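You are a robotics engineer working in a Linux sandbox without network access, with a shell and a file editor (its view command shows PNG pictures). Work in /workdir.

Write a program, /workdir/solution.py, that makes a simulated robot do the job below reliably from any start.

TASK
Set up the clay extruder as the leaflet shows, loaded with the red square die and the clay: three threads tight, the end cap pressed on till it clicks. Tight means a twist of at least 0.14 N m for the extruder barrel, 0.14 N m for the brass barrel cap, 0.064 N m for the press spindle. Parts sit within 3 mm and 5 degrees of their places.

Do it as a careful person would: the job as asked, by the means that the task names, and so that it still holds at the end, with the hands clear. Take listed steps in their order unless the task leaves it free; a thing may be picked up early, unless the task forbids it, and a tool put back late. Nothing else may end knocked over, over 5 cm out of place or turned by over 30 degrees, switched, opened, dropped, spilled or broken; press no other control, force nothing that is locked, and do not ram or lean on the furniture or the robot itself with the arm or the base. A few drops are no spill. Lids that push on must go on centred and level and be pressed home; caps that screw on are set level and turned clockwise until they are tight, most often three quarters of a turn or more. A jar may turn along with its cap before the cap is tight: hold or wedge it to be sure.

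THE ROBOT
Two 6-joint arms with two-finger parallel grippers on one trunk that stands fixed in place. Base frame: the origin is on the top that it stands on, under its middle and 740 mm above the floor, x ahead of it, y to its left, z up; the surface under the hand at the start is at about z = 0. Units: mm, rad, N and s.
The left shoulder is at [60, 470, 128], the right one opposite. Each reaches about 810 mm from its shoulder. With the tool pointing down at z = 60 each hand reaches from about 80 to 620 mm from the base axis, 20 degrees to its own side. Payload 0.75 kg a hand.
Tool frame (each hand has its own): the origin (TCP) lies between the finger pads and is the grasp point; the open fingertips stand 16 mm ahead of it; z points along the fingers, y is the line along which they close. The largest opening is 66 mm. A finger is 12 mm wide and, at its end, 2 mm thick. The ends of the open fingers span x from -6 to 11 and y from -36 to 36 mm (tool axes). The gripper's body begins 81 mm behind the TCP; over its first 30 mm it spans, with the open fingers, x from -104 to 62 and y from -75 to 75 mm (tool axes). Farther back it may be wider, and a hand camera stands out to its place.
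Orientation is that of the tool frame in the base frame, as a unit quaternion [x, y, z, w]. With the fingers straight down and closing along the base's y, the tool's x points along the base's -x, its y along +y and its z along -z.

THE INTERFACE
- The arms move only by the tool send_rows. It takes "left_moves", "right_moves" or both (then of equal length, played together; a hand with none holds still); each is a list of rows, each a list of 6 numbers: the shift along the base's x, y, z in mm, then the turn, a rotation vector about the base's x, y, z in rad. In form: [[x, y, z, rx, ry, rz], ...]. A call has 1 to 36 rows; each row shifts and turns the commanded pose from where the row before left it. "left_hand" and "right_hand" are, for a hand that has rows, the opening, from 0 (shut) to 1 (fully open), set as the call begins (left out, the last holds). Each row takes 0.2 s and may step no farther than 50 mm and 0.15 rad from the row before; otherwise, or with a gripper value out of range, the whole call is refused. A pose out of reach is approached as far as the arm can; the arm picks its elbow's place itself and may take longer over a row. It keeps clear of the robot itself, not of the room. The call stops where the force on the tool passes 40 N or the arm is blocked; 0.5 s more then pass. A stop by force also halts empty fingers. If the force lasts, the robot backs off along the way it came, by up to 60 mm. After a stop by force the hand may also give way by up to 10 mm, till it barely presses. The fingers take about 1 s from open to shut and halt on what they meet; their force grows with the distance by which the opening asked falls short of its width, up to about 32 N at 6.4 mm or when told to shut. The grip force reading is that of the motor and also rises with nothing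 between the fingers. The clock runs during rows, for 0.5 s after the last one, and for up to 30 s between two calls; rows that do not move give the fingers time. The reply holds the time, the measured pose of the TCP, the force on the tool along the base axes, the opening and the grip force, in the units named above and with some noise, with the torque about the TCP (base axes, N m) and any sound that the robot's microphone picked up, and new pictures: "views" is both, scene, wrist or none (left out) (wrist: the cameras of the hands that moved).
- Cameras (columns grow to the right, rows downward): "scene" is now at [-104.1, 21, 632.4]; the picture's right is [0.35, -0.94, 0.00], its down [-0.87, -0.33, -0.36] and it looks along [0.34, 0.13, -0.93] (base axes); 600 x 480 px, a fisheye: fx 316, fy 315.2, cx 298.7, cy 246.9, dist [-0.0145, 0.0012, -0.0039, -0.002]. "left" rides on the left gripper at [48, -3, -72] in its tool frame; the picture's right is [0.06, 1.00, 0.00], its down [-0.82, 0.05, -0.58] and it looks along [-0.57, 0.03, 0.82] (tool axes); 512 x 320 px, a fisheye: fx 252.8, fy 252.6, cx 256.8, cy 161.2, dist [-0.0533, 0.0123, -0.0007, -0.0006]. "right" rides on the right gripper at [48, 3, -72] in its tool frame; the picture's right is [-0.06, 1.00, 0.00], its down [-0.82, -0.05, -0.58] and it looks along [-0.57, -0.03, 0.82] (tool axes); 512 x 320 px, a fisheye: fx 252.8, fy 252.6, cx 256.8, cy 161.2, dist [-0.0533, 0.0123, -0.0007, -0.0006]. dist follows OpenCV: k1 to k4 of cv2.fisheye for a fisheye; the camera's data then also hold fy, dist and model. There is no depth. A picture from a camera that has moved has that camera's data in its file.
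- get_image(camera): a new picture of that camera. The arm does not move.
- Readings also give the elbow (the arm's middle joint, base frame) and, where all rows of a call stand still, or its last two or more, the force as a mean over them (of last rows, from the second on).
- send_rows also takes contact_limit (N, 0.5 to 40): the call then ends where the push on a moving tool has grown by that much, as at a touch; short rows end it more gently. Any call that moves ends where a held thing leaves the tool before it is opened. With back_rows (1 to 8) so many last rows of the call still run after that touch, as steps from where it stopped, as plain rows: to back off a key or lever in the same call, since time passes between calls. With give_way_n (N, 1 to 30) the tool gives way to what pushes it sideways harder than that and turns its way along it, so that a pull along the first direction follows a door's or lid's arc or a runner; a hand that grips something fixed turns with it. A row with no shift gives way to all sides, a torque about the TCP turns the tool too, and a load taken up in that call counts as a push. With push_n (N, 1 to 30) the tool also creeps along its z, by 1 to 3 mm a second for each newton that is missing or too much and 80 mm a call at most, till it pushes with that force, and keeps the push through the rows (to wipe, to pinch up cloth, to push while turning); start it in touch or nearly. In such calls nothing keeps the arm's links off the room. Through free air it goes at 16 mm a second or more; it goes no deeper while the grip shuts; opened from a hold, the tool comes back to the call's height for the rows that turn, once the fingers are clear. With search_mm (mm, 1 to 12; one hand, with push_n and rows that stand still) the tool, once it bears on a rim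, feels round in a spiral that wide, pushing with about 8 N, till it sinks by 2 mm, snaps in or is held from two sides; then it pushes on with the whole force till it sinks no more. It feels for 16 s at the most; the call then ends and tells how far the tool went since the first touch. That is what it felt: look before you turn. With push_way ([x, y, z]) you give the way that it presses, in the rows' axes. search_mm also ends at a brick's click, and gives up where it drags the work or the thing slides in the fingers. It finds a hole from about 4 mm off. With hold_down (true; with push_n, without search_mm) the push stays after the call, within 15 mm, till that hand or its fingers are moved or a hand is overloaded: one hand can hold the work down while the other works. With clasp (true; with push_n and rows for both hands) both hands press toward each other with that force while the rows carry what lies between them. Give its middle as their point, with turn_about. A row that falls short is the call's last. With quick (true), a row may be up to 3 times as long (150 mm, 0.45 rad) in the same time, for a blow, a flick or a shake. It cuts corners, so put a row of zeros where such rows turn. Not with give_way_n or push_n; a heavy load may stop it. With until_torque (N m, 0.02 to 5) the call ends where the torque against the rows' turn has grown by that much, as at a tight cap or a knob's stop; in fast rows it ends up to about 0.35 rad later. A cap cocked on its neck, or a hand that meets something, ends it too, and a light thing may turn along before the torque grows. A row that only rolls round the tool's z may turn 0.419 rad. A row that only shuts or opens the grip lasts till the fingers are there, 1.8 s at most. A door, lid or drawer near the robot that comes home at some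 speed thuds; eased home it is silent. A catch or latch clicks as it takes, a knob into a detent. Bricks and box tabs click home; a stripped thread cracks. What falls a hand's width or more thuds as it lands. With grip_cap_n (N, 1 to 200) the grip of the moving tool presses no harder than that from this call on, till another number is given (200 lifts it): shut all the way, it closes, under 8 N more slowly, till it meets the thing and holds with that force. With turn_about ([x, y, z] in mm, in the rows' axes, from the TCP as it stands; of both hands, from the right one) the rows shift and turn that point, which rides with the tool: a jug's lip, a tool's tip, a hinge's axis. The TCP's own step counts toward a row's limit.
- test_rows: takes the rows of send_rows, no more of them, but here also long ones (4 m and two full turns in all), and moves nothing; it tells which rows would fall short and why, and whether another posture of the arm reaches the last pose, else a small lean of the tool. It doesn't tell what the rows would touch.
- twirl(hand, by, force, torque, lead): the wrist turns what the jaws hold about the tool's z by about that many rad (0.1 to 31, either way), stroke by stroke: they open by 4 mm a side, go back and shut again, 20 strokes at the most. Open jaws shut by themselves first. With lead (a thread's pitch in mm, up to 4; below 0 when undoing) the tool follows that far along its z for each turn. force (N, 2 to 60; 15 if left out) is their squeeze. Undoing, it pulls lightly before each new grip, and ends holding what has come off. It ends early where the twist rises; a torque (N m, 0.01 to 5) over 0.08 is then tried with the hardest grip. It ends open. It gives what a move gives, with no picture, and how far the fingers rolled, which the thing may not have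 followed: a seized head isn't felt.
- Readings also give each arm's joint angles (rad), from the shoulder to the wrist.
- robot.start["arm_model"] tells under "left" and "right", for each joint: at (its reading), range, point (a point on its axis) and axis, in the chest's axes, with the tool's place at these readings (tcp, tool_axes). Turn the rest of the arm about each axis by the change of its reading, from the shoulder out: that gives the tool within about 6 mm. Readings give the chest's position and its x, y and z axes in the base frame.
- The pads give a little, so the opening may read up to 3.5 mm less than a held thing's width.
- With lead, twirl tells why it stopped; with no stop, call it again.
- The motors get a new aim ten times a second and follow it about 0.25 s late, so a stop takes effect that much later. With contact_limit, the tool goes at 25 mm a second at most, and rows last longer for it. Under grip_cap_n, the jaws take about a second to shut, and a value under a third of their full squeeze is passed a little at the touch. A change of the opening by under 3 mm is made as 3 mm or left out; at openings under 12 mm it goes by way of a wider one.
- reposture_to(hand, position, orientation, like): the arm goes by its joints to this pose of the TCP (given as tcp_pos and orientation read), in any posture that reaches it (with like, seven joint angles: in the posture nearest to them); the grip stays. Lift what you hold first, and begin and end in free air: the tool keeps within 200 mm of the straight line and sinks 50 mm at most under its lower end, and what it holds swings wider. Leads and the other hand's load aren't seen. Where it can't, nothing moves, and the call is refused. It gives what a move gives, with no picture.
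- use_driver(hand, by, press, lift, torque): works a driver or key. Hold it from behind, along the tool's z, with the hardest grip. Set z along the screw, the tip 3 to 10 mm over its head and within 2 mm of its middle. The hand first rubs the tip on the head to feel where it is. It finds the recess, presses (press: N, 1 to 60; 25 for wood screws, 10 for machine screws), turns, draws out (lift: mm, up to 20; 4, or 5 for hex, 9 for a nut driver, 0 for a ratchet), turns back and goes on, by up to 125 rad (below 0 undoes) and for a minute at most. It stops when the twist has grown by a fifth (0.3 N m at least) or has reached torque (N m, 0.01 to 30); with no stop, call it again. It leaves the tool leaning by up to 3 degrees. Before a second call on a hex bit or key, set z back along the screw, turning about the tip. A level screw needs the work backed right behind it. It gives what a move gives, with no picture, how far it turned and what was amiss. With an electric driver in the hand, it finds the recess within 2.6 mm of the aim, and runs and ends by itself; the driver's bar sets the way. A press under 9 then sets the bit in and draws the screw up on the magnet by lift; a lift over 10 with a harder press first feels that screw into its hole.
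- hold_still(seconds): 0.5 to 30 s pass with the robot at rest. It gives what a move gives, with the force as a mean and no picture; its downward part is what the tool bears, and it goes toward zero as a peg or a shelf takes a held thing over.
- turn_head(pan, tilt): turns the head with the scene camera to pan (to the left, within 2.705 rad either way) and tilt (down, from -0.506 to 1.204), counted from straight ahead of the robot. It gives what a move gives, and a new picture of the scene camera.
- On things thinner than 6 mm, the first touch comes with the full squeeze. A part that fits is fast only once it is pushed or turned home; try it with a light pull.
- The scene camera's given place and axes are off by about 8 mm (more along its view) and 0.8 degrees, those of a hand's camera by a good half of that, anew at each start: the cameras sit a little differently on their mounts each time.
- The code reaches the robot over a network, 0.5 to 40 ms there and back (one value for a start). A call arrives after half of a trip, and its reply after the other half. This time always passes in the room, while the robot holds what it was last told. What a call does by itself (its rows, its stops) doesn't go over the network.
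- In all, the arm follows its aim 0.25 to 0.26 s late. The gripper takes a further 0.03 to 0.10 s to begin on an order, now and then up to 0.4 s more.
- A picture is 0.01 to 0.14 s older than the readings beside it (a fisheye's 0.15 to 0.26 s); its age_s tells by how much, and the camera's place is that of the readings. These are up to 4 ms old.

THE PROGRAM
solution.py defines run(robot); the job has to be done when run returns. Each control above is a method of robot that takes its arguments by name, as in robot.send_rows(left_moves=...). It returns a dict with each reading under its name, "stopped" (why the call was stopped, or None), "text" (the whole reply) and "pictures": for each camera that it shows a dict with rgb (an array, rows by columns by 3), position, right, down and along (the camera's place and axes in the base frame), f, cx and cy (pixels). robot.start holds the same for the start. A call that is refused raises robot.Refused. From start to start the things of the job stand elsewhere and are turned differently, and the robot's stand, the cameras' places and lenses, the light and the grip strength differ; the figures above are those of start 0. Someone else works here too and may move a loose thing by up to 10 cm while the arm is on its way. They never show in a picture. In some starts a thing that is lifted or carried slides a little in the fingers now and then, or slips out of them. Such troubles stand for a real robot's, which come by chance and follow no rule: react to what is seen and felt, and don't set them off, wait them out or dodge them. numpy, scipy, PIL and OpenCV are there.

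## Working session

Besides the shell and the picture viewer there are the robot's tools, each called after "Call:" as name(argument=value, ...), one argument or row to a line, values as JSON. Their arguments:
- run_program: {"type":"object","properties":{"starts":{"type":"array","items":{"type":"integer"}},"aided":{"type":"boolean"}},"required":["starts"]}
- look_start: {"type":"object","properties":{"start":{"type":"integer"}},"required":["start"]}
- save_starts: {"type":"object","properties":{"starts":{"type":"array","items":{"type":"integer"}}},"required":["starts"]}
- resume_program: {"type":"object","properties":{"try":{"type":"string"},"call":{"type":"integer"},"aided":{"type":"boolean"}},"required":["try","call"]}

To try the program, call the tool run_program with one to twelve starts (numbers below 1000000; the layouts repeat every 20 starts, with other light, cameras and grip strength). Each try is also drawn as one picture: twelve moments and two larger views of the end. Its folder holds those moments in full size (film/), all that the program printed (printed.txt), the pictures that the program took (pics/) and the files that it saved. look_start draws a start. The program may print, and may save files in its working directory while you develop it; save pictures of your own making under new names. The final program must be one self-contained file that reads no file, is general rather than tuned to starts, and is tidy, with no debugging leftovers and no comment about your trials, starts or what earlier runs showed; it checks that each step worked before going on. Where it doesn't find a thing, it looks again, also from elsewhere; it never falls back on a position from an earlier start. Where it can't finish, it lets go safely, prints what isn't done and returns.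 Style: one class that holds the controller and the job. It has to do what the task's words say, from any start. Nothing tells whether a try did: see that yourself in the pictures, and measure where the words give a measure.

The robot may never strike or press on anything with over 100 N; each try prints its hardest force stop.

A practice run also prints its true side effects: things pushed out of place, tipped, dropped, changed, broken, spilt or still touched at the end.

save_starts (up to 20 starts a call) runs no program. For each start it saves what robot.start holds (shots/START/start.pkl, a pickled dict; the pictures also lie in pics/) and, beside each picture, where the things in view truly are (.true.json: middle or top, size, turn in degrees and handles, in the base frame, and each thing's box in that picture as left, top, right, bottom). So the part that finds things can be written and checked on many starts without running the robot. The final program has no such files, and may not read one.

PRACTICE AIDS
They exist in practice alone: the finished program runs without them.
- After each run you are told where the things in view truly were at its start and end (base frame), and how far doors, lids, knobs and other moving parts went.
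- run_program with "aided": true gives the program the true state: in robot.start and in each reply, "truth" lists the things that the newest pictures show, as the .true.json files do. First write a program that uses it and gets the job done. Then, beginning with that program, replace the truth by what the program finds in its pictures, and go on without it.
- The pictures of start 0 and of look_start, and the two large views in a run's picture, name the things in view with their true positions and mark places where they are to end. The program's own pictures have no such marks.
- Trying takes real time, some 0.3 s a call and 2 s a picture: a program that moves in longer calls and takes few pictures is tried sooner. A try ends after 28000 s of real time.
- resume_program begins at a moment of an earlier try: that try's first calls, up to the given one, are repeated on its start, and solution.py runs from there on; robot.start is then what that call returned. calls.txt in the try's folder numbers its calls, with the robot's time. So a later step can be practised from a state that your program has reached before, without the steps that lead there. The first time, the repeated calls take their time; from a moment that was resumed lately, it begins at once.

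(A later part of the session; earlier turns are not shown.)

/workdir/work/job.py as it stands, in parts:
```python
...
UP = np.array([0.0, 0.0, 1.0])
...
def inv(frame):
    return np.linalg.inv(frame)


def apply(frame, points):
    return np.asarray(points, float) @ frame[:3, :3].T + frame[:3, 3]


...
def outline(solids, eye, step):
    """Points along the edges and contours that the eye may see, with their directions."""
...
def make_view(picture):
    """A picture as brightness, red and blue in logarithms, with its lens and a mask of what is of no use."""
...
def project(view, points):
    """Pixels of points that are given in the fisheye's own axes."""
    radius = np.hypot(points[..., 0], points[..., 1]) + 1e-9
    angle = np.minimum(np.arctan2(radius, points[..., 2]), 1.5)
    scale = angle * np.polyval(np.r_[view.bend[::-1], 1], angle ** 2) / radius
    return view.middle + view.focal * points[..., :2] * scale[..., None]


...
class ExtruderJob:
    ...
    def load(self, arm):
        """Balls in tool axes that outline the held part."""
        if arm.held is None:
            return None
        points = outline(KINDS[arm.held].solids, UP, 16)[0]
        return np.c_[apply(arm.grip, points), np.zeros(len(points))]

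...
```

Call:
run_program(
  starts=[312,313,314,315,316,317,318,319,326,327,328,329],
)

```text
start 312: the program ran to its end; ended at 1252 s after 653 calls; force stops 0; side effects: none; picture: runs/052_start312/film.png
truly, at the start (base frame, mm): catch tray middle [198.0, 175.0, 9.0], turned -89.0 degrees; square die middle [-26.0, 134.0, 9.0], turned -45.0 degrees; terracotta clay roll middle [368.0, 217.0, 25.0], turned 88.0 degrees; piston middle [335.0, -210.0, 16.0], turned 96.0 degrees; hand wheel middle [382.0, -100.0, 7.0], turned -177.0 degrees; extruder barrel middle [73.0, 98.0, 44.0], turned 97.0 degrees; brass barrel cap middle [40.0, -250.0, 18.0], turned 80.0 degrees; press spindle middle [185.0, -84.0, 51.0], turned -102.0 degrees; end cap middle [191.0, -328.0, 8.0], turned -41.0 degrees; leaflet middle [503.0, 179.0, 133.0], turned -88.0 degrees; spindle block middle [185.0, -84.0, 16.0], turned -102.0 degrees; round die middle [150.0, 280.0, 9.0], turned -90.0 degrees
truly, at the end (base frame, mm): catch tray middle [220.0, 79.0, 17.0], turned -90.0 degrees; hand wheel middle [250.0, 80.0, 235.0], turned -148.0 degrees; extruder barrel middle [250.0, 80.0, 104.0], turned -159.0 degrees; brass barrel cap middle [250.0, 80.0, 157.0], turned -24.0 degrees; press spindle middle [250.0, 80.0, 207.0], turned -27.0 degrees; end cap middle [250.0, 80.0, 250.0], turned -98.0 degrees; triangle die middle [150.0, 420.0, 9.0], turned -90.0 degrees; round die middle [150.0, 280.0, 9.0], turned -90.0 degrees; leaflet middle [503.0, 179.0, 133.0], turned -88.0 degrees; spindle block middle [185.0, -84.0, 16.0], turned -102.0 degrees; celadon glaze jar middle [610.0, 580.0, 43.0], turned -110.0 degrees
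Setback: the die does not go in.
Setback: the piston does not go in.
The extruder is set up.

start 313: the program ran to its end; ended at 1105 s after 564 calls; force stops 0; side effects: none; picture: runs/052_start313/film.png
truly, at the start (base frame, mm): catch tray middle [201.0, 178.0, 9.0], turned -71.0 degrees; square die middle [338.0, 277.0, 9.0], turned -174.0 degrees; terracotta clay roll middle [404.0, 461.0, 25.0], turned -6.0 degrees; piston middle [110.0, 263.0, 16.0], turned -22.0 degrees; hand wheel middle [238.0, -273.0, 7.0], turned 18.0 degrees; extruder barrel middle [301.0, 371.0, 44.0], turned 155.0 degrees; brass barrel cap middle [107.0, -174.0, 18.0], turned 24.0 degrees; press spindle middle [345.0, -30.0, 51.0], turned -114.0 degrees; end cap middle [285.0, -104.0, 8.0], turned -154.0 degrees; spindle block middle [345.0, -30.0, 16.0], turned -114.0 degrees; round die middle [200.0, 280.0, 9.0], turned -90.0 degrees; leaflet middle [566.0, 76.0, 133.0], turned -87.0 degrees; triangle die middle [200.0, 420.0, 9.0], turned -90.0 degrees
truly, at the end (base frame, mm): catch tray middle [270.0, 80.0, 17.0], turned -90.0 degrees; hand wheel middle [300.0, 80.0, 235.0], turned 109.0 degrees; extruder barrel middle [300.0, 80.0, 104.0], turned -167.0 degrees; brass barrel cap middle [300.0, 80.0, 157.0], turned 119.0 degrees; press spindle middle [300.0, 80.0, 207.0], turned -71.0 degrees; end cap middle [300.0, 80.0, 250.0], turned -150.0 degrees; triangle die middle [200.0, 420.0, 9.0], turned -90.0 degrees; round die middle [200.0, 280.0, 9.0], turned -90.0 degrees; spindle block middle [344.0, -29.0, 16.0], turned -114.0 degrees; leaflet middle [566.0, 76.0, 133.0], turned -87.0 degrees
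Setback: the tray is not where it was.
The extruder is set up.

start 314: the program ran to its end; ended at 1210 s after 632 calls; force stops 0; side effects: none; picture: runs/052_start314/film.png
truly, at the start (base frame, mm): catch tray middle [427.0, 250.0, 9.0], turned -118.0 degrees; square die middle [310.0, 288.0, 9.0], turned 111.0 degrees; terracotta clay roll middle [88.0, 303.0, 25.0], turned -44.0 degrees; piston middle [132.0, 144.0, 16.0], turned -58.0 degrees; hand wheel middle [278.0, -322.0, 7.0], turned -15.0 degrees; extruder barrel middle [468.0, 75.0, 44.0], turned -144.0 degrees; brass barrel cap middle [433.0, -257.0, 18.0], turned 149.0 degrees; press spindle middle [400.0, -46.0, 51.0], turned -97.0 degrees; end cap middle [315.0, -9.0, 8.0], turned 141.0 degrees; round die middle [250.0, 280.0, 9.0], turned -90.0 degrees; spindle block middle [400.0, -46.0, 16.0], turned -97.0 degrees; triangle die middle [250.0, 420.0, 9.0], turned -90.0 degrees; leaflet middle [630.0, 66.0, 133.0], turned -93.0 degrees
truly, at the end (base frame, mm): catch tray middle [320.0, 79.0, 17.0], turned -90.0 degrees; hand wheel middle [350.0, 80.0, 235.0], turned 72.0 degrees; extruder barrel middle [350.0, 80.0, 104.0], turned -78.0 degrees; brass barrel cap middle [350.0, 80.0, 157.0], turned -50.0 degrees; press spindle middle [350.0, 80.0, 207.0], turned -50.0 degrees; end cap middle [350.0, 80.0, 250.0], turned 83.0 degrees; triangle die middle [250.0, 420.0, 9.0], turned -90.0 degrees; round die middle [250.0, 280.0, 9.0], turned -90.0 degrees; spindle block middle [400.0, -46.0, 16.0], turned -97.0 degrees
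Setback: the spindle does not go in.
Setback: the end cap does not go in.
The extruder is set up.

start 315: the program ran to its end; ended at 1193 s after 578 calls; force stops 0; side effects: none; picture: runs/052_start315/film.png
truly, at the start (base frame, mm): catch tray middle [378.0, 391.0, 9.0], turned 99.0 degrees; square die middle [232.0, -94.0, 9.0], turned 53.0 degrees; terracotta clay roll middle [268.0, 257.0, 25.0], turned -159.0 degrees; piston middle [382.0, 109.0, 16.0], turned 4.0 degrees; hand wheel middle [253.0, -252.0, 7.0], turned -5.0 degrees; extruder barrel middle [-24.0, 122.0, 44.0], turned -60.0 degrees; brass barrel cap middle [278.0, 150.0, 18.0], turned -42.0 degrees; press spindle middle [372.0, -97.0, 51.0], turned -87.0 degrees; end cap middle [146.0, -39.0, 8.0], turned 58.0 degrees; triangle die middle [200.0, 370.0, 9.0], turned -90.0 degrees; round die middle [200.0, 230.0, 9.0], turned -90.0 degrees; leaflet middle [560.0, 61.0, 133.0], turned -91.0 degrees; spindle block middle [372.0, -97.0, 16.0], turned -87.0 degrees; celadon glaze jar middle [660.0, 530.0, 43.0], turned -110.0 degrees
truly, at the end (base frame, mm): catch tray middle [270.0, 29.0, 17.0], turned 90.0 degrees; hand wheel middle [300.0, 30.0, 235.0], turned -40.0 degrees; extruder barrel middle [300.0, 30.0, 104.0], turned 76.0 degrees; brass barrel cap middle [300.0, 30.0, 157.0], turned 20.0 degrees; press spindle middle [300.0, 30.0, 207.0], turned -46.0 degrees; end cap middle [300.0, 30.0, 250.0], turned 70.0 degrees; triangle die middle [200.0, 370.0, 9.0], turned -90.0 degrees; round die middle [200.0, 230.0, 9.0], turned -90.0 degrees; spindle block middle [372.0, -97.0, 16.0], turned -87.0 degrees; celadon glaze jar middle [660.0, 530.0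, 43.0], turned -110.0 degrees; leaflet middle [560.0, 61.0, 133.0], turned -91.0 degrees
Setback: the clay is not where it was.
Setback: the end cap does not go in.
The extruder is set up.

start 316: the program ran to its end; ended at 1185 s after 638 calls; force stops 0; side effects: none; picture: runs/052_start316/film.png
truly, at the start (base frame, mm): catch tray middle [132.0, -1.0, 9.0], turned -6.0 degrees; square die middle [498.0, 105.0, 9.0], turned -171.0 degrees; terracotta clay roll middle [320.0, 211.0, 25.0], turned -53.0 degrees; piston middle [339.0, -371.0, 16.0], turned -75.0 degrees; hand wheel middle [258.0, -234.0, 7.0], turned 161.0 degrees; extruder barrel middle [443.0, 241.0, 44.0], turned 93.0 degrees; brass barrel cap middle [158.0, -266.0, 18.0], turned -102.0 degrees; press spindle middle [263.0, -125.0, 51.0], turned -99.0 degrees; end cap middle [206.0, 47.0, 8.0], turned 148.0 degrees; round die middle [250.0, 180.0, 9.0], turned -90.0 degrees; spindle block middle [263.0, -125.0, 16.0], turned -99.0 degrees; triangle die middle [250.0, 320.0, 9.0], turned -90.0 degrees; leaflet middle [644.0, -73.0, 133.0], turned -88.0 degrees
truly, at the end (base frame, mm): catch tray middle [320.0, -21.0, 17.0], turned 91.0 degrees; terracotta clay roll middle [351.0, -20.0, 103.0], turned -67.0 degrees; piston middle [350.0, -19.0, 144.0], turned -15.0 degrees; hand wheel middle [350.0, -20.0, 235.0], turned 158.0 degrees; extruder barrel middle [350.0, -20.0, 104.0], turned 94.0 degrees; brass barrel cap middle [350.0, -20.0, 157.0], turned -84.0 degrees; press spindle middle [350.0, -20.0, 207.0], turned -79.0 degrees; end cap middle [350.0, -20.0, 250.0], turned 134.0 degrees; triangle die middle [250.0, 320.0, 9.0], turned -90.0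 degrees; round die middle [250.0, 180.0, 9.0], turned -90.0 degrees; spindle block middle [262.0, -127.0, 16.0], turned -100.0 degrees
Setback: the tray does not go in.
Setback: the piston is not where it was.
The extruder is set up.

start 317: the program ran to its end; ended at 1166 s after 602 calls; force stops 0; side effects: none; picture: runs/052_start317/film.png
truly, at the start (base frame, mm): catch tray middle [328.0, 171.0, 9.0], turned 88.0 degrees; square die middle [126.0, 319.0, 9.0], turned 9.0 degrees; terracotta clay roll middle [189.0, 236.0, 25.0], turned -87.0 degrees; piston middle [437.0, 39.0, 16.0], turned 4.0 degrees; hand wheel middle [406.0, -325.0, 7.0], turned 58.0 degrees; extruder barrel middle [448.0, 362.0, 44.0], turned 23.0 degrees; brass barrel cap middle [163.0, -255.0, 18.0], turned 155.0 degrees; press spindle middle [256.0, -25.0, 51.0], turned -92.0 degrees; end cap middle [422.0, -246.0, 8.0], turned -175.0 degrees; spindle block middle [256.0, -25.0, 16.0], turned -92.0 degrees; leaflet middle [600.0, 90.0, 133.0], turned -88.0 degrees; round die middle [250.0, 280.0, 9.0], turned -90.0 degrees; triangle die middle [250.0, 420.0, 9.0], turned -90.0 degrees
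truly, at the end (base frame, mm): catch tray middle [320.0, 79.0, 17.0], turned 90.0 degrees; hand wheel middle [350.0, 80.0, 235.0], turned 167.0 degrees; extruder barrel middle [350.0, 80.0, 104.0], turned 64.0 degrees; brass barrel cap middle [350.0, 80.0, 157.0], turned -90.0 degrees; press spindle middle [350.0, 80.0, 207.0], turned -15.0 degrees; end cap middle [350.0, 80.0, 250.0], turned -103.0 degrees; triangle die middle [250.0, 420.0, 9.0], turned -90.0 degrees; round die middle [250.0, 280.0, 9.0], turned -90.0 degrees; spindle block middle [256.0, -25.0, 16.0], turned -92.0 degrees; leaflet middle [600.0, 90.0, 133.0], turned -88.0 degrees
Setback: the wheel has slipped out of the fingers.
The extruder is set up.

start 318: the program ran to its end; ended at 1139 s after 593 calls; force stops 0; side effects: none; picture: runs/052_start318/film.png
truly, at the start (base frame, mm): catch tray middle [183.0, 89.0, 9.0], turned -5.0 degrees; square die middle [150.0, 237.0, 9.0], turned 116.0 degrees; terracotta clay roll middle [446.0, 229.0, 25.0], turned -147.0 degrees; piston middle [136.0, -119.0, 16.0], turned 165.0 degrees; hand wheel middle [478.0, -120.0, 7.0], turned 112.0 degrees; extruder barrel middle [407.0, 351.0, 44.0], turned 38.0 degrees; brass barrel cap middle [291.0, -167.0, 18.0], turned 80.0 degrees; press spindle middle [378.0, -65.0, 51.0], turned -109.0 degrees; end cap middle [254.0, -300.0, 8.0], turned 96.0 degrees; spindle block middle [378.0, -65.0, 16.0], turned -109.0 degrees; round die middle [250.0, 280.0, 9.0], turned -90.0 degrees; leaflet middle [629.0, 69.0, 133.0], turned -90.0 degrees; triangle die middle [250.0, 420.0, 9.0], turned -90.0 degrees
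truly, at the end (base frame, mm): catch tray middle [320.0, 79.0, 17.0], turned 90.0 degrees; hand wheel middle [351.0, 80.0, 235.0], turned -168.0 degrees; extruder barrel middle [350.0, 80.0, 104.0], turned 72.0 degrees; brass barrel cap middle [350.0, 80.0, 157.0], turned 155.0 degrees; press spindle middle [350.0, 80.0, 207.0], turned -49.0 degrees; end cap middle [350.0, 80.0, 250.0], turned 144.0 degrees; triangle die middle [250.0, 420.0, 9.0], turned -90.0 degrees; round die middle [250.0, 280.0, 9.0], turned -90.0 degrees; spindle block middle [377.0, -64.0, 16.0], turned -109.0 degrees
The extruder is set up.

start 319: the program ran to its end; ended at 1302 s after 681 calls; force stops 0; side effects: none; picture: runs/052_start319/film.png
truly, at the start (base frame, mm): catch tray middle [322.0, 140.0, 9.0], turned -87.0 degrees; square die middle [198.0, 87.0, 9.0], turned 42.0 degrees; terracotta clay roll middle [158.0, 308.0, 25.0], turned 118.0 degrees; piston middle [90.0, -156.0, 16.0], turned 155.0 degrees; hand wheel middle [317.0, -225.0, 7.0], turned 105.0 degrees; extruder barrel middle [434.0, 191.0, 44.0], turned 1.0 degrees; brass barrel cap middle [177.0, -18.0, 18.0], turned -144.0 degrees; press spindle middle [370.0, -87.0, 51.0], turned -119.0 degrees; end cap middle [135.0, -322.0, 8.0], turned -20.0 degrees; spindle block middle [370.0, -87.0, 16.0], turned -119.0 degrees; round die middle [250.0, 230.0, 9.0], turned -90.0 degrees; leaflet middle [624.0, -77.0, 133.0], turned -80.0 degrees; triangle die middle [250.0, 370.0, 9.0], turned -90.0 degrees
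truly, at the end (base frame, mm): catch tray middle [320.0, 31.0, 17.0], turned -90.0 degrees; hand wheel middle [350.0, 30.0, 235.0], turned 161.0 degrees; extruder barrel middle [350.0, 30.0, 104.0], turned 50.0 degrees; brass barrel cap middle [350.0, 30.0, 157.0], turned -79.0 degrees; press spindle middle [350.0, 30.0, 207.0], turned -80.0 degrees; end cap middle [350.0, 30.0, 250.0], turned 72.0 degrees; triangle die middle [250.0, 370.0, 9.0], turned -90.0 degrees; round die middle [250.0, 230.0, 9.0], turned -90.0 degrees; spindle block middle [369.0, -84.0, 16.0], turned -120.0 degrees
Setback: the cap has slipped out of the fingers.
Setback: the spindle has slipped out of the fingers.
The extruder is set up.

start 326: the program ran to its end; ended at 1032 s after 535 calls; force stops 0; side effects: none; picture: runs/052_start326/film.png
truly, at the start (base frame, mm): catch tray middle [339.0, 213.0, 9.0], turned 167.0 degrees; square die middle [193.0, 384.0, 9.0], turned 63.0 degrees; terracotta clay roll middle [237.0, 296.0, 25.0], turned -158.0 degrees; piston middle [95.0, -214.0, 16.0], turned -163.0 degrees; hand wheel middle [199.0, -371.0, 7.0], turned 172.0 degrees; extruder barrel middle [400.0, 18.0, 44.0], turned -86.0 degrees; brass barrel cap middle [235.0, 105.0, 18.0], turned -162.0 degrees; press spindle middle [237.0, -160.0, 51.0], turned -93.0 degrees; end cap middle [230.0, -242.0, 8.0], turned -150.0 degrees; spindle block middle [237.0, -160.0, 16.0], turned -93.0 degrees; leaflet middle [554.0, 16.0, 133.0], turned -92.0 degrees; round die middle [150.0, 180.0, 9.0], turned -90.0 degrees; triangle die middle [150.0, 320.0, 9.0], turned -90.0 degrees
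truly, at the end (base frame, mm): catch tray middle [220.0, -21.0, 17.0], turned -90.0 degrees; terracotta clay roll middle [249.0, -20.0, 103.0], turned 178.0 degrees; hand wheel middle [250.0, -20.0, 235.0], turned -138.0 degrees; extruder barrel middle [250.0, -20.0, 104.0], turned -54.0 degrees; brass barrel cap middle [250.0, -20.0, 157.0], turned -96.0 degrees; press spindle middle [250.0, -20.0, 207.0], turned -18.0 degrees; end cap middle [250.0, -20.0, 250.0], turned -135.0 degrees; triangle die middle [150.0, 320.0, 9.0], turned -90.0 degrees; spindle block middle [238.0, -160.0, 16.0], turned -93.0 degrees; round die middle [150.0, 180.0, 9.0], turned -90.0 degrees; celadon glaze jar middle [610.0, 480.0, 43.0], turned -110.0 degrees
The extruder is set up.

start 327: the program ran to its end; ended at 1186 s after 614 calls; force stops 0; side effects: none; picture: runs/052_start327/film.png
truly, at the start (base frame, mm): catch tray middle [174.0, 62.0, 9.0], turned -178.0 degrees; square die middle [402.0, 356.0, 9.0], turned 36.0 degrees; terracotta clay roll middle [397.0, 125.0, 25.0], turned -157.0 degrees; piston middle [186.0, -129.0, 16.0], turned -165.0 degrees; hand wheel middle [457.0, -395.0, 7.0], turned 28.0 degrees; extruder barrel middle [314.0, 100.0, 44.0], turned -104.0 degrees; brass barrel cap middle [59.0, -165.0, 18.0], turned -163.0 degrees; press spindle middle [396.0, -166.0, 51.0], turned -88.0 degrees; end cap middle [288.0, -199.0, 8.0], turned -21.0 degrees; spindle block middle [396.0, -166.0, 16.0], turned -88.0 degrees; triangle die middle [250.0, 320.0, 9.0], turned -90.0 degrees; leaflet middle [584.0, -104.0, 133.0], turned -86.0 degrees; celadon glaze jar middle [710.0, 480.0, 43.0], turned -110.0 degrees; round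 die middle [250.0, 180.0, 9.0], turned -90.0 degrees
truly, at the end (base frame, mm): catch tray middle [320.0, -21.0, 17.0], turned -90.0 degrees; terracotta clay roll middle [351.0, -20.0, 103.0], turned -172.0 degrees; piston middle [350.0, -20.0, 144.0], turned 171.0 degrees; hand wheel middle [349.0, -20.0, 235.0], turned 74.0 degrees; extruder barrel middle [350.0, -20.0, 104.0], turned -73.0 degrees; brass barrel cap middle [350.0, -20.0, 157.0], turned -168.0 degrees; press spindle middle [350.0, -20.0, 207.0], turned -46.0 degrees; end cap middle [350.0, -20.0, 250.0], turned -38.0 degrees; triangle die middle [250.0, 320.0, 9.0], turned -90.0 degrees; round die middle [250.0, 180.0, 9.0], turned -90.0 degrees; spindle block middle [395.0, -166.0, 16.0], turned -88.0 degrees; leaflet middle [584.0, -104.0, 133.0], turned -86.0 degrees
The extruder is set up.

start 328: the program ran to its end; ended at 1032 s after 514 calls; force stops 0; side effects: none; picture: runs/052_start328/film.png
truly, at the start (base frame, mm): catch tray middle [271.0, 225.0, 9.0], turned -16.0 degrees; square die middle [112.0, 350.0, 9.0], turned -125.0 degrees; terracotta clay roll middle [34.0, 114.0, 25.0], turned -25.0 degrees; piston middle [107.0, 203.0, 16.0], turned -167.0 degrees; hand wheel middle [117.0, -265.0, 7.0], turned 73.0 degrees; extruder barrel middle [308.0, 449.0, 44.0], turned -176.0 degrees; brass barrel cap middle [347.0, -136.0, 18.0], turned 127.0 degrees; press spindle middle [231.0, -104.0, 51.0], turned -90.0 degrees; end cap middle [51.0, -104.0, 8.0], turned -13.0 degrees; spindle block middle [231.0, -104.0, 16.0], turned -90.0 degrees; leaflet middle [526.0, 94.0, 133.0], turned -86.0 degrees; round die middle [150.0, 280.0, 9.0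], turned -90.0 degrees; triangle die middle [150.0, 420.0, 9.0], turned -90.0 degrees
truly, at the end (base frame, mm): catch tray middle [220.0, 79.0, 17.0], turned 90.0 degrees; square die middle [58.0, 351.0, 9.0], turned -124.0 degrees; terracotta clay roll middle [34.0, 114.0, 25.0], turned -25.0 degrees; piston middle [107.0, 203.0, 16.0], turned -167.0 degrees; hand wheel middle [117.0, -265.0, 7.0], turned 73.0 degrees; extruder barrel middle [308.0, 449.0, 44.0], turned -176.0 degrees; brass barrel cap middle [347.0, -136.0, 18.0], turned 127.0 degrees; press spindle middle [231.0, -104.0, 51.0], turned -90.0 degrees; end cap middle [51.0, -104.0, 8.0], turned -13.0 degrees; triangle die middle [150.0, 420.0, 9.0], turned -90.0 degrees; round die middle [150.0, 280.0, 9.0], turned -90.0 degrees; spindle block middle [231.0, -104.0, 16.0], turned -90.0 degrees; celadon glaze jar middle [610.0, 580.0, 43.0], turned -110.0 degrees; leaflet middle [526.0, 94.0, 133.0], turned -86.0 degrees
Setback: the die is not where it was.
Setback: the die cannot be gripped where it stands.
Setback: the die cannot be gripped where it stands.
Setback: the die cannot be gripped where it stands.
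Setback: the die cannot be gripped where it stands.
Setback: the die cannot be gripped where it stands.
Setback: the die cannot be gripped where it stands.
Setback: the die cannot be gripped where it stands.
Setback: the die cannot be gripped where it stands.
Setback: the die cannot be gripped where it stands.
Setback: the die cannot be gripped where it stands.
Setback: the die cannot be gripped where it stands.
Setback: the die cannot be gripped where it stands.
Setback: the die cannot be gripped where it stands.
Setback: the die cannot be gripped where it stands.
Setback: the die cannot be gripped where it stands.
Setback: the die cannot be gripped where it stands.
Setback: the die cannot be gripped where it stands.
Setback: the die cannot be gripped where it stands.
Setback: the die cannot be gripped where it stands.
Not done: die, barrel, clay, piston, cap, spindle, wheel, end cap.

start 329: the program ran to its end; ended at 1187 s after 641 calls; force stops 0; side effects: none; picture: runs/052_start329/film.png
truly, at the start (base frame, mm): catch tray middle [359.0, 196.0, 9.0], turned -113.0 degrees; square die middle [255.0, 424.0, 9.0], turned 168.0 degrees; terracotta clay roll middle [114.0, 295.0, 25.0], turned 95.0 degrees; piston middle [136.0, 184.0, 16.0], turned 70.0 degrees; hand wheel middle [335.0, -240.0, 7.0], turned 127.0 degrees; extruder barrel middle [405.0, -74.0, 44.0], turned 157.0 degrees; brass barrel cap middle [112.0, 46.0, 18.0], turned 95.0 degrees; press spindle middle [237.0, -155.0, 51.0], turned -110.0 degrees; end cap middle [232.0, -228.0, 8.0], turned -55.0 degrees; spindle block middle [237.0, -155.0, 16.0], turned -110.0 degrees; round die middle [200.0, 230.0, 9.0], turned -90.0 degrees; leaflet middle [577.0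, -66.0, 133.0], turned -93.0 degrees; triangle die middle [200.0, 370.0, 9.0], turned -90.0 degrees
truly, at the end (base frame, mm): catch tray middle [270.0, 29.0, 17.0], turned -90.0 degrees; hand wheel middle [300.0, 30.0, 235.0], turned -131.0 degrees; extruder barrel middle [300.0, 30.0, 104.0], turned -144.0 degrees; brass barrel cap middle [300.0, 30.0, 157.0], turned -171.0 degrees; press spindle middle [300.0, 30.0, 207.0], turned -72.0 degrees; end cap middle [300.0, 30.0, 250.0], turned -68.0 degrees; triangle die middle [200.0, 370.0, 9.0], turned -90.0 degrees; round die middle [200.0, 230.0, 9.0], turned -90.0 degrees; spindle block middle [235.0, -154.0, 16.0], turned -110.0 degrees; celadon glaze jar middle [660.0, 530.0, 43.0], turned -110.0 degrees
The extruder is set up.
```

View /workdir/runs/052_start328/film.png

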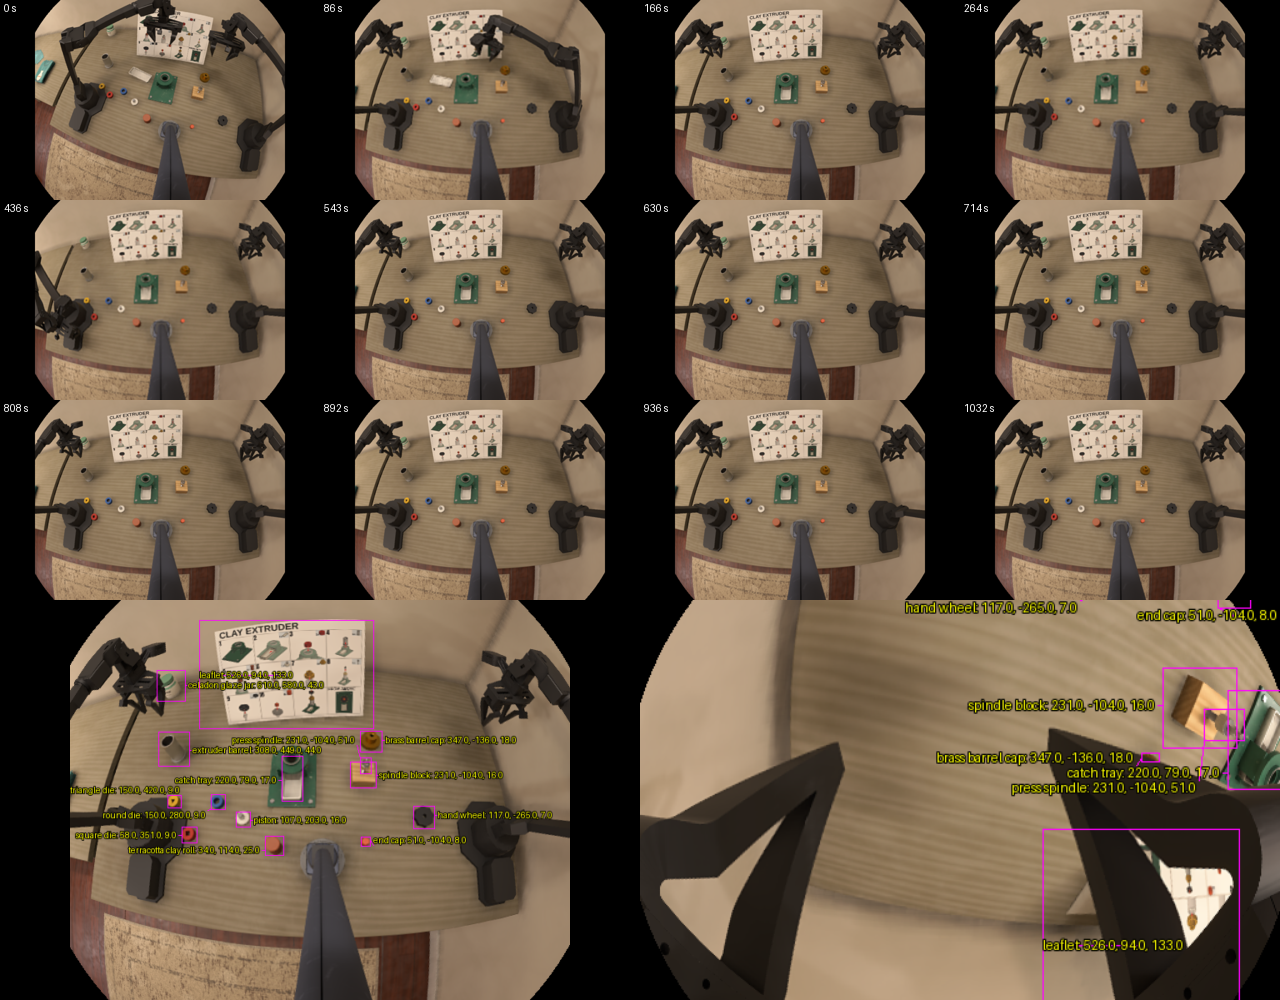

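```bash
cd /workdir/work && cat t_moved.py; head -40 moved.txt; cat src/40_arm.py; grep -h "HEX end cap" /workdir/runs/04[0-9]*/log.txt /workdir/runs/03[5-9]*/log.txt /workdir/runs/05*/log.txt | awk '{print $5}' | sort -n | uniq -c
```

```text
from off import *
rng=np.random.default_rng(1); tot=bad=0
for s in range(20):
    j=make(s); j.leaflet=standing(900) if j.leaflet is None else j.leaflet
    for n in ORDER:
        sub='block' if n=='spindle' else n; w0=j.places[sub]
        for k in range(6):
            for _ in range(50):
                a=rng.uniform(0,TURN); w=pose(rng.uniform(50,100)*np.array([np.cos(a),np.sin(a),0]))@w0
                pts=apply(w,outline(KINDS[sub].solids,UP,6)[0])
                if room(j.supports((sub,n))+[(LEAFLET_GROUND,j.leaflet)],pts).min()>15: break
            else: continue
            j.put(sub,w); tot+=1
            if j.plan(n,j.arms,False).arm is None:
                bad+=1; print(s,n,w[:2,3].round(),'rel',(w-j.stand)[:2,3].round(),flush=True)
        j.put(sub,w0); j.places.pop(n); j.fitted[n]=standing(TRAY_SEAT*(n=='tray'),0,STEPS[n].seat)
        if n=='spindle': j.spindle_in_block=False
print(bad,tot)
0 1080
# ---------------------------------------------------------------- the arms

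UPPER_ARM, FOREARM, HAND = 306.0, 300.0, 200.0
LINK_TO_TOOL = about(1, TURN / 4)
DOWN = about(1, np.pi)
JOINT_RANGE = np.array([[-2.9, 0.2, -2.7, -1.3, 0.35, -2.9], [2.9, 2.2, -0.36, 1.3, 2.1, 2.9]])
FULL_OPENING = 66.0
PINCH = np.array([2.5, 0.0, 10.0])
STIFFNESS = np.array([43, 265, 227, 10.4, 37, 10.4])
STILL = [0.0] * 6
WRIST_HOP = np.array([0, 0, 0, 0.007, 0.007, 0])
SWERVES = lattice((-0.15, 0, 0.15), (0.2, 0.45), (-0.3, 0, 0.25), [0], (-0.3, 0, 0.4), [0])
LOCAL_ERROR = np.array([0.7, 0.7, 0.7, 0.005, 0.005, 0.005])

# Straight edges of a finger in tool axes, y from its inner face: start, end and number of points.
FINGER_EDGES = [((7.77, 0.40, 17.21), (0.89, 0.12, 16.38), 6), ((-1.40, 0.29, 13.87), (-25.03, 6.99, -53.56), 30),
                ((9.56, 1.18, 15.81), (16.96, 18.34, -22.02), 24), ((8.59, 4.27, -28.0), (11.18, 5.85, -42.09), 10),
                ((12.45, 6.10, -44.36), (20.41, 7.02, -52.84), 8)]
FINGER_OUTLINE = np.array([(9.25, 0.46, 17.39), (-0.59, 0.06, 16.2), (-27.74, 7.76, -61.31), (-27.74, 60, -61.31),
                           (33, 60, -45), (30, 20, -45), (19.53, 24.3, -35.16)])

# Balls (x, y, z, radius) that fill a finger and the rest of the hand.
FINGER_BALLS = np.array([(0.5, 1.3, 15.5, 1.3), (4.5, 1.3, 15.5, 1.3), (8.3, 1.3, 15.8, 1.3), (0, 3, 8, 3),
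                         (8, 3, 8, 3), (-2, 5.5, -3, 5), (8, 5.5, -3, 5), (-5, 10, -18, 8), (8, 10, -18, 8),
                         (-9, 15, -37, 11), (9, 15, -37, 11), (-14, 20, -60, 15), (12, 20, -60, 15)])
HAND_BALLS = np.array([(x, y, -103, 24) for x in (-12, 12) for y in (-55, -28, 0, 28, 55)]
                      + [(52, 0, -80, 18), (-50, 0, -115, 32), (-80, 0, -120, 34), (0, 0, -150, 45), (0, 0, -200, 45)])
ROUND_HAND = [tube(105, -20, 400)]


def forward(shoulder, joints):
    """The tool's pose and the elbow's place for one posture or many."""
    turn = about(2, joints[..., 0]) @ about(1, -joints[..., 1])
    elbow = shoulder + UPPER_ARM * turn[..., 0]
    turn = turn @ about(1, -joints[..., 2])
    wrist = elbow + FOREARM * turn[..., 0]
    turn = turn @ about(0, joints[..., 3]) @ about(1, joints[..., 4]) @ about(0, joints[..., 5])
    return pose(wrist + HAND * turn[..., 0], turn @ LINK_TO_TOOL), elbow


def inverse(shoulder, tools):
    """The postures for tool poses; out of reach, the arm is given as stretched."""
    wrist = tools[..., :3, 3] - HAND * tools[..., :3, 2] - shoulder
    bend = np.arccos(np.clip(((wrist ** 2).sum(-1) - UPPER_ARM ** 2 - FOREARM ** 2) / (2 * UPPER_ARM * FOREARM), -1, 1))
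    swing = np.arctan2(wrist[..., 1], wrist[..., 0])
    rise = (np.arctan2(wrist[..., 2], norm(wrist[..., :2], axis=-1))
            + np.arctan2(FOREARM * np.sin(bend), UPPER_ARM + FOREARM * np.cos(bend)))
    rest = about(1, rise - bend) @ about(2, -swing) @ tools[..., :3, :3] @ LINK_TO_TOOL.T
    return np.stack([swing, rise, -bend, np.arctan2(rest[..., 1, 0], -rest[..., 2, 0]),
                     np.arccos(np.clip(rest[..., 0, 0], -1, 1)), np.arctan2(rest[..., 0, 1], rest[..., 0, 2])], -1)


def within_range(joints, margin=0.0):
    return ((joints > JOINT_RANGE[0] + margin) & (joints < JOINT_RANGE[1] - margin)).all(-1)


def awkwardness(joints):
    """What a posture costs: a stretched elbow and a twisted wrist are avoided."""
    cost = (4 * np.maximum(joints[..., 2] + 0.75, 0) + 0.5 * joints[..., 3] ** 2 + 0.12 * joints[..., 5] ** 2
            + np.maximum(abs(joints[..., 5]) - 2.3, 0))
    return np.where(within_range(joints, 0.04), cost, np.inf)


def lead(joints, way):
    """By how much the command has to lead each joint, for its sag and for its friction in the way that it moves."""
    upper, fore = np.cos(joints[1]), np.cos(joints[1] + joints[2])
    sag = np.array([0, 13.5 * upper + 6.5 * fore, 9.5 * fore, 0, 0, 0])
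    return (sag + way * np.array([1.8, 9.5 * upper + 7 * fore, 5.0, 2.4, 1.6, 2.0])) / 1000


def pointing(azimuth, tilt):
    """The tool's turn with the camera behind it as seen along the azimuth and the fingers tilted ahead."""
    return about(2, azimuth) @ about(1, -np.asarray(tilt)) @ DOWN


def grasp_of(step, azimuth, tilt, ahead=0.0):
    """The tool's pose in a part's axes, for one azimuth or many, so far ahead of where the part is held to fit it."""
    height = step.tips + max(7.4 * np.cos(tilt) + 6.8 * np.sin(tilt), 6.2 * np.cos(tilt) - 3.1 * np.sin(tilt))
    return pose(turn=about(2, azimuth)) @ pose((ahead - step.behind, 0, height), pointing(0, tilt)) @ pose(-PINCH)


def backed(tools, height):
    """Tool poses drawn back from a grasp: as straight up as the plane of the fingers allows."""
    way = UP - tools[..., :3, 1] * tools[..., 2:3, 1]
    return pose(height * way / norm(way, axis=-1, keepdims=True)) @ tools


def tilt_cost(tilt):
    """What a tilt of the tool costs; tilted back, its camera sees heights badly."""
    return np.maximum(2.5 * tilt, -5 * tilt)


def both_fingers(points, opening):
    one = np.array(points, float)
    one[:, 1] += opening / 2
    other = one.copy()
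    other[:, 1] *= -1
    return np.vstack([one, other])


def finger_edges(opening):
    points = np.vstack([np.linspace(*edge) for edge in FINGER_EDGES])
    ways = np.vstack([np.tile(np.subtract(end, start), (count, 1)) for start, end, count in FINGER_EDGES])
    return both_fingers(points, opening), both_fingers(ways / norm(ways, axis=1)[:, None], 0)


def finger_mask(view, mount, opening):
    image = np.zeros_like(view.mask)
    rim = np.vstack(np.linspace(FINGER_OUTLINE, np.roll(FINGER_OUTLINE, -1, 0), 8, axis=1))
    for finger in np.split(both_fingers(rim, opening), 2):
        cv2.fillPoly(image, [project(view, apply(inv(mount), finger)).round().astype(np.int32)], 1)
    return grown(image, 3)


def nominal_mount(side):
    """The hand camera's pose in tool axes as drawn; side is 1 on the left and -1 on the right."""
    along = np.array([-0.573, 0.035 * side, 0.819])
    right = np.array([0.06 * side, 0.998, 0.0])
    right -= along * (right @ along)
    turn = np.c_[right, np.cross(along, right), along]
    return pose((48, -3 * side, -71), turn / norm(turn, axis=0))


      1 -11.0
      1 -2.0
      4 -1.0
     12 0.0
     12 1.0
      6 2.0
      1 3.0
      1 4.0
```

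```bash
cd /workdir/work && ls /workdir/runs/052_start328/pics | grep png | tr '\n' ' ' | cut -c1-1500; ls /workdir/runs/052_start328/film
```

```text
000_left.png 000_right.png 000_scene.png 010_scene.png 011_scene.png 014_left.png 016_left.png 018_left.png 021_left.png 024_left.png 027_left.png 030_left.png 032_right.png 034_right.png 037_right.png 041_right.png 044_right.png 047_right.png 050_right.png 056_left.png 061_left.png 068_left.png 071_left.png 073_left.png 074_left.png 086_left.png 091_left.png 101_left.png 108_scene.png 109_scene.png 112_left.png 140_scene.png 141_scene.png 143_left.png 172_scene.png 173_scene.png 175_left.png 198_scene.png 199_scene.png 201_left.png 227_scene.png 228_scene.png 230_left.png 257_scene.png 258_scene.png 260_left.png 287_scene.png 288_scene.png 290_left.png 297_scene.png 298_scene.png 300_left.png 307_scene.png 308_scene.png 310_left.png 317_scene.png 318_scene.png 320_left.png 347_scene.png 348_scene.png 350_left.png 377_scene.png 378_scene.png 380_left.png 407_scene.png 408_scene.png 410_left.png 437_scene.png 438_scene.png 440_left.png 447_scene.png 448_scene.png 450_left.png 456_scene.png 457_scene.png 459_left.png 485_scene.png 486_scene.png 488_left.png 499_scene.png 500_scene.png 502_left.png 524_scene.png 525_scene.png 527_left.png 
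00_0s.png
01_86s.png
02_166s.png
03_264s.png
04_436s.png
05_543s.png
06_630s.png
07_714s.png
08_808s.png
09_892s.png
10_936s.png
11_1032s.png
```

```bash
cd /workdir/work && python3 - <<'E'
import cv2,numpy as np,json
d='/workdir/runs/052_start328/pics/'
a=[cv2.imread(d+f) for f in ('112_left.png','143_left.png','290_left.png')]
s=cv2.imread(d+'109_scene.png')[190:350,40:200]
s=cv2.resize(s,(320,320),interpolation=cv2.INTER_CUBIC); s=np.hstack([s,np.zeros((320,192,3),np.uint8)])
im=np.vstack([np.hstack(a[:2]),np.hstack([a[2],s])])
im=(255*(im/255.)**.6).astype(np.uint8)
cv2.imwrite('a.png',cv2.resize(im,None,fx=1.3,fy=1.3))
for f in ('112_left','143_left','290_left'): print(json.load(open(d+f+'.json'))['position'],json.load(open(d+f+'.json'))['along'])
import pickle
st=pickle.load(open('/workdir/shots/0/start.pkl','rb')); print(st['arm_model']['left'])
E
```

```text
[-75.1, 392.2, 202.9] [0.6106, -0.1455, -0.7785]
[-78.0, 392.7, 211.5] [0.6036, -0.1694, -0.7791]
[-77.9, 392.1, 210.8] [0.6092, -0.1558, -0.7776]
{'at': [0.87703, 0.11764, 0.0, 1.39015, -0.00087, 1.64916, 0.87301], 'range': [[-3.05433, 3.05433], [-1.81514, 1.22173], [0.0, 0.0], [0.03491, 3.10669], [-3.05433, 3.05433], [-1.8326, 2.19911], [-3.05433, 3.05433]], 'point': [[60.0, 470.0, -48.0], [60.0, 470.0, 0.0], [60.0, 470.0, 0.0], [120.3, 397.5, 291.0], [248.0, 244.0, 303.6], [311.8, 167.3, 309.9], [310.8, 168.5, 205.1]], 'axis': [[0.0, 0.0, -1.0], [0.7689, 0.6394, 0.0], [0.0, 0.0, 0.0], [0.7689, 0.6394, 0.0], [-0.6381, 0.7673, -0.063], [0.7688, 0.6394, 0.0008], [0.0092, -0.0123, 0.9999]], 'slides': [False, False, False, False, False, False, False], 'tcp': [310.0, 169.7, 110.1], 'tool_axes': [[-1.0, 0.0031, 0.0084], [0.0032, 0.9999, 0.0123], [-0.0084, 0.0123, -0.9999]]}
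```

View /workdir/work/a.png

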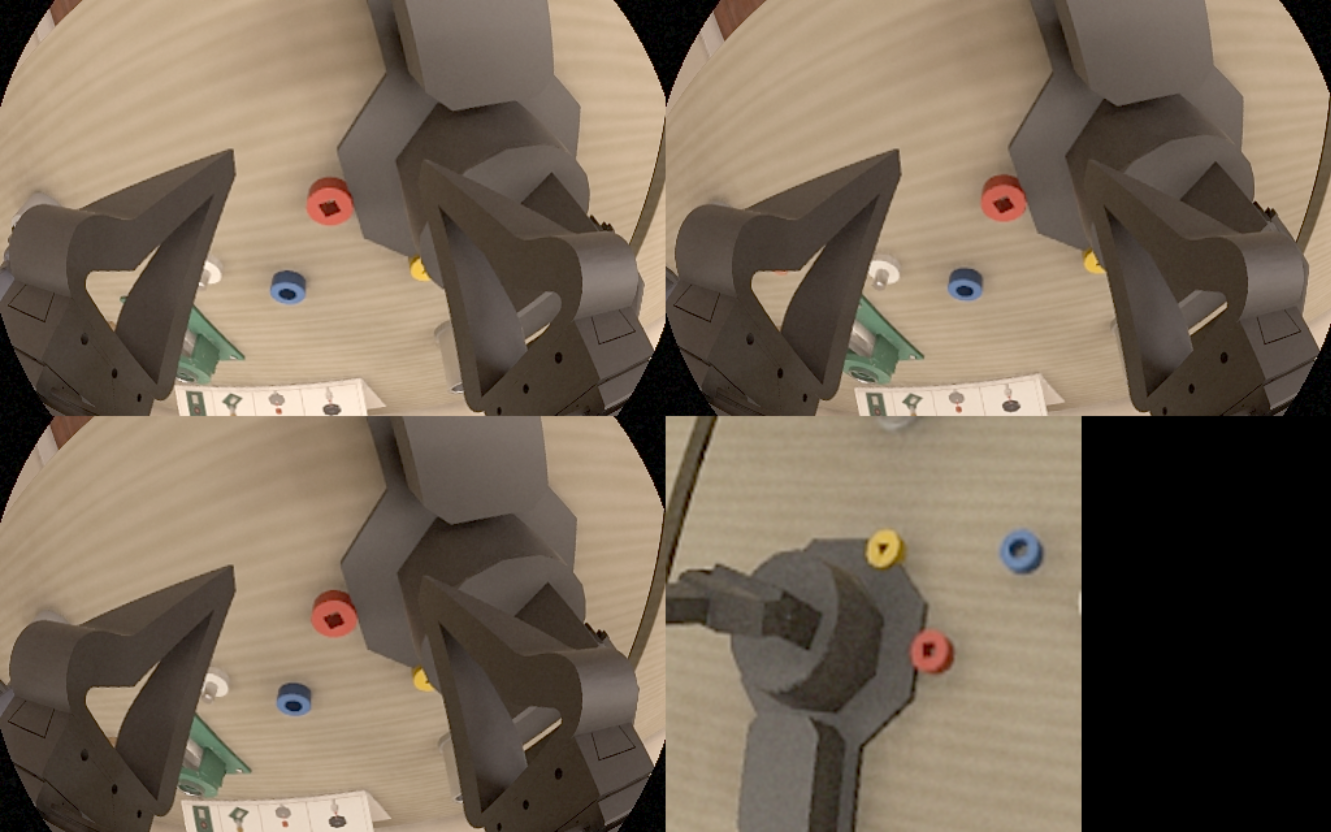

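```bash
cd /workdir/work && export OMP_NUM_THREADS=1 && cat > t_foot.py <<'E'
from off import *
import cv2
from PIL import Image
d='/workdir/runs/052_start328/pics/'
def load(f):
    p=json.load(open(d+f+'.json')); p['rgb']=np.array(Image.open(d+f+'.png').convert('RGB')); v=make_view(p); v.rgb=p['rgb']; return v
def ray(v,px):
    x=(np.array(px,float)-v.middle)/v.focal; r=norm(x); th=r
    for _ in range(20): th=r/(1+sum(k*th**(2*i+2) for i,k in enumerate(v.bend)))
    return v.given[:3,:3]@np.r_[np.sin(th)*x/r,np.cos(th)]
def at_z(v,px,z):
    w=ray(v,px); return v.given[:3,3]+w*(z-v.given[2,3])/w[2]
v=load('112_left'); k=1.3
die=at_z(v,(331/k,199/k),18); print('die',die); sh=np.array([58,351,18])-die; print('shift',sh)
for n,px in dict(c1=(338,149),c2=(365,237),c3=(386,71),c4=(580,107),c5=(554,70),c6=(578,150)).items():
    p=at_z(v,np.array(px)/k,6)+sh-(60,470,0); print(n,p,norm(p[:2]))
for n,px in dict(b1=(396,158),b2=(438,104),b3=(425,95)).items():
    p=at_z(v,np.array(px)/k,6)+sh-(60,470,0); print(n,p,norm(p[:2]))
solids=eval(sys.argv[1]); ims=[]
for f,crop,s in (('112_left',(200,0,512,260),2.4),('109_scene',(40,190,220,380),624/190)):
    v=load(f); im=cv2.resize((255*(v.rgb[:,:,::-1]/255.)**.55).astype(np.uint8),None,fx=s,fy=s,interpolation=cv2.INTER_CUBIC)
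    if f=='109_scene': sh=np.array([58,351,18])-at_z(v,(40+(932-665)/2.6,190+(650-416)/2.6),18); print(sh)
    pts=outline(solids,UP,2)[0]+(60,470,0)-sh
    for u,w in (project(v,apply(inv(v.given),pts))+.5)*s:
        if 0<=u<im.shape[1] and 0<=w<im.shape[0]: im[int(w),int(u)]=(255,0,255)
    x0,y0,x1,y1=[int(c*s) for c in crop]; ims.append(im[y0:y0+620,x0:x1])
cv2.imwrite('a.png',np.hstack(ims))
E
python3 t_foot.py "[tube(104,0,6),tube(62,0,80),box(-190,-40,-38,38,0,60)]"
```

```text
die [ 60.2 357.8  18. ]
shift [-2.2 -6.8  0. ]
c1 [ -33.7 -106.9    6. ] 112.11510966259236
c2 [  51.3 -102.7    6. ] 114.76518978728934
c3 [-81.9 -66.2   6. ] 105.31259714478547
c4 [-41.5  88.3   6. ] 97.54778881975339
c5 [-72.6  58.1   6. ] 93.00877618616786
c6 [-1.3 93.2  6. ] 93.23722141090283
b1 [-18.5 -68.9   6. ] 71.32663047506277
b2 [-54.3 -35.6   6. ] 64.94283039438335
b3 [-61.9 -43.7   6. ] 75.7977666052936
[-2.3  8.5  0. ]
```

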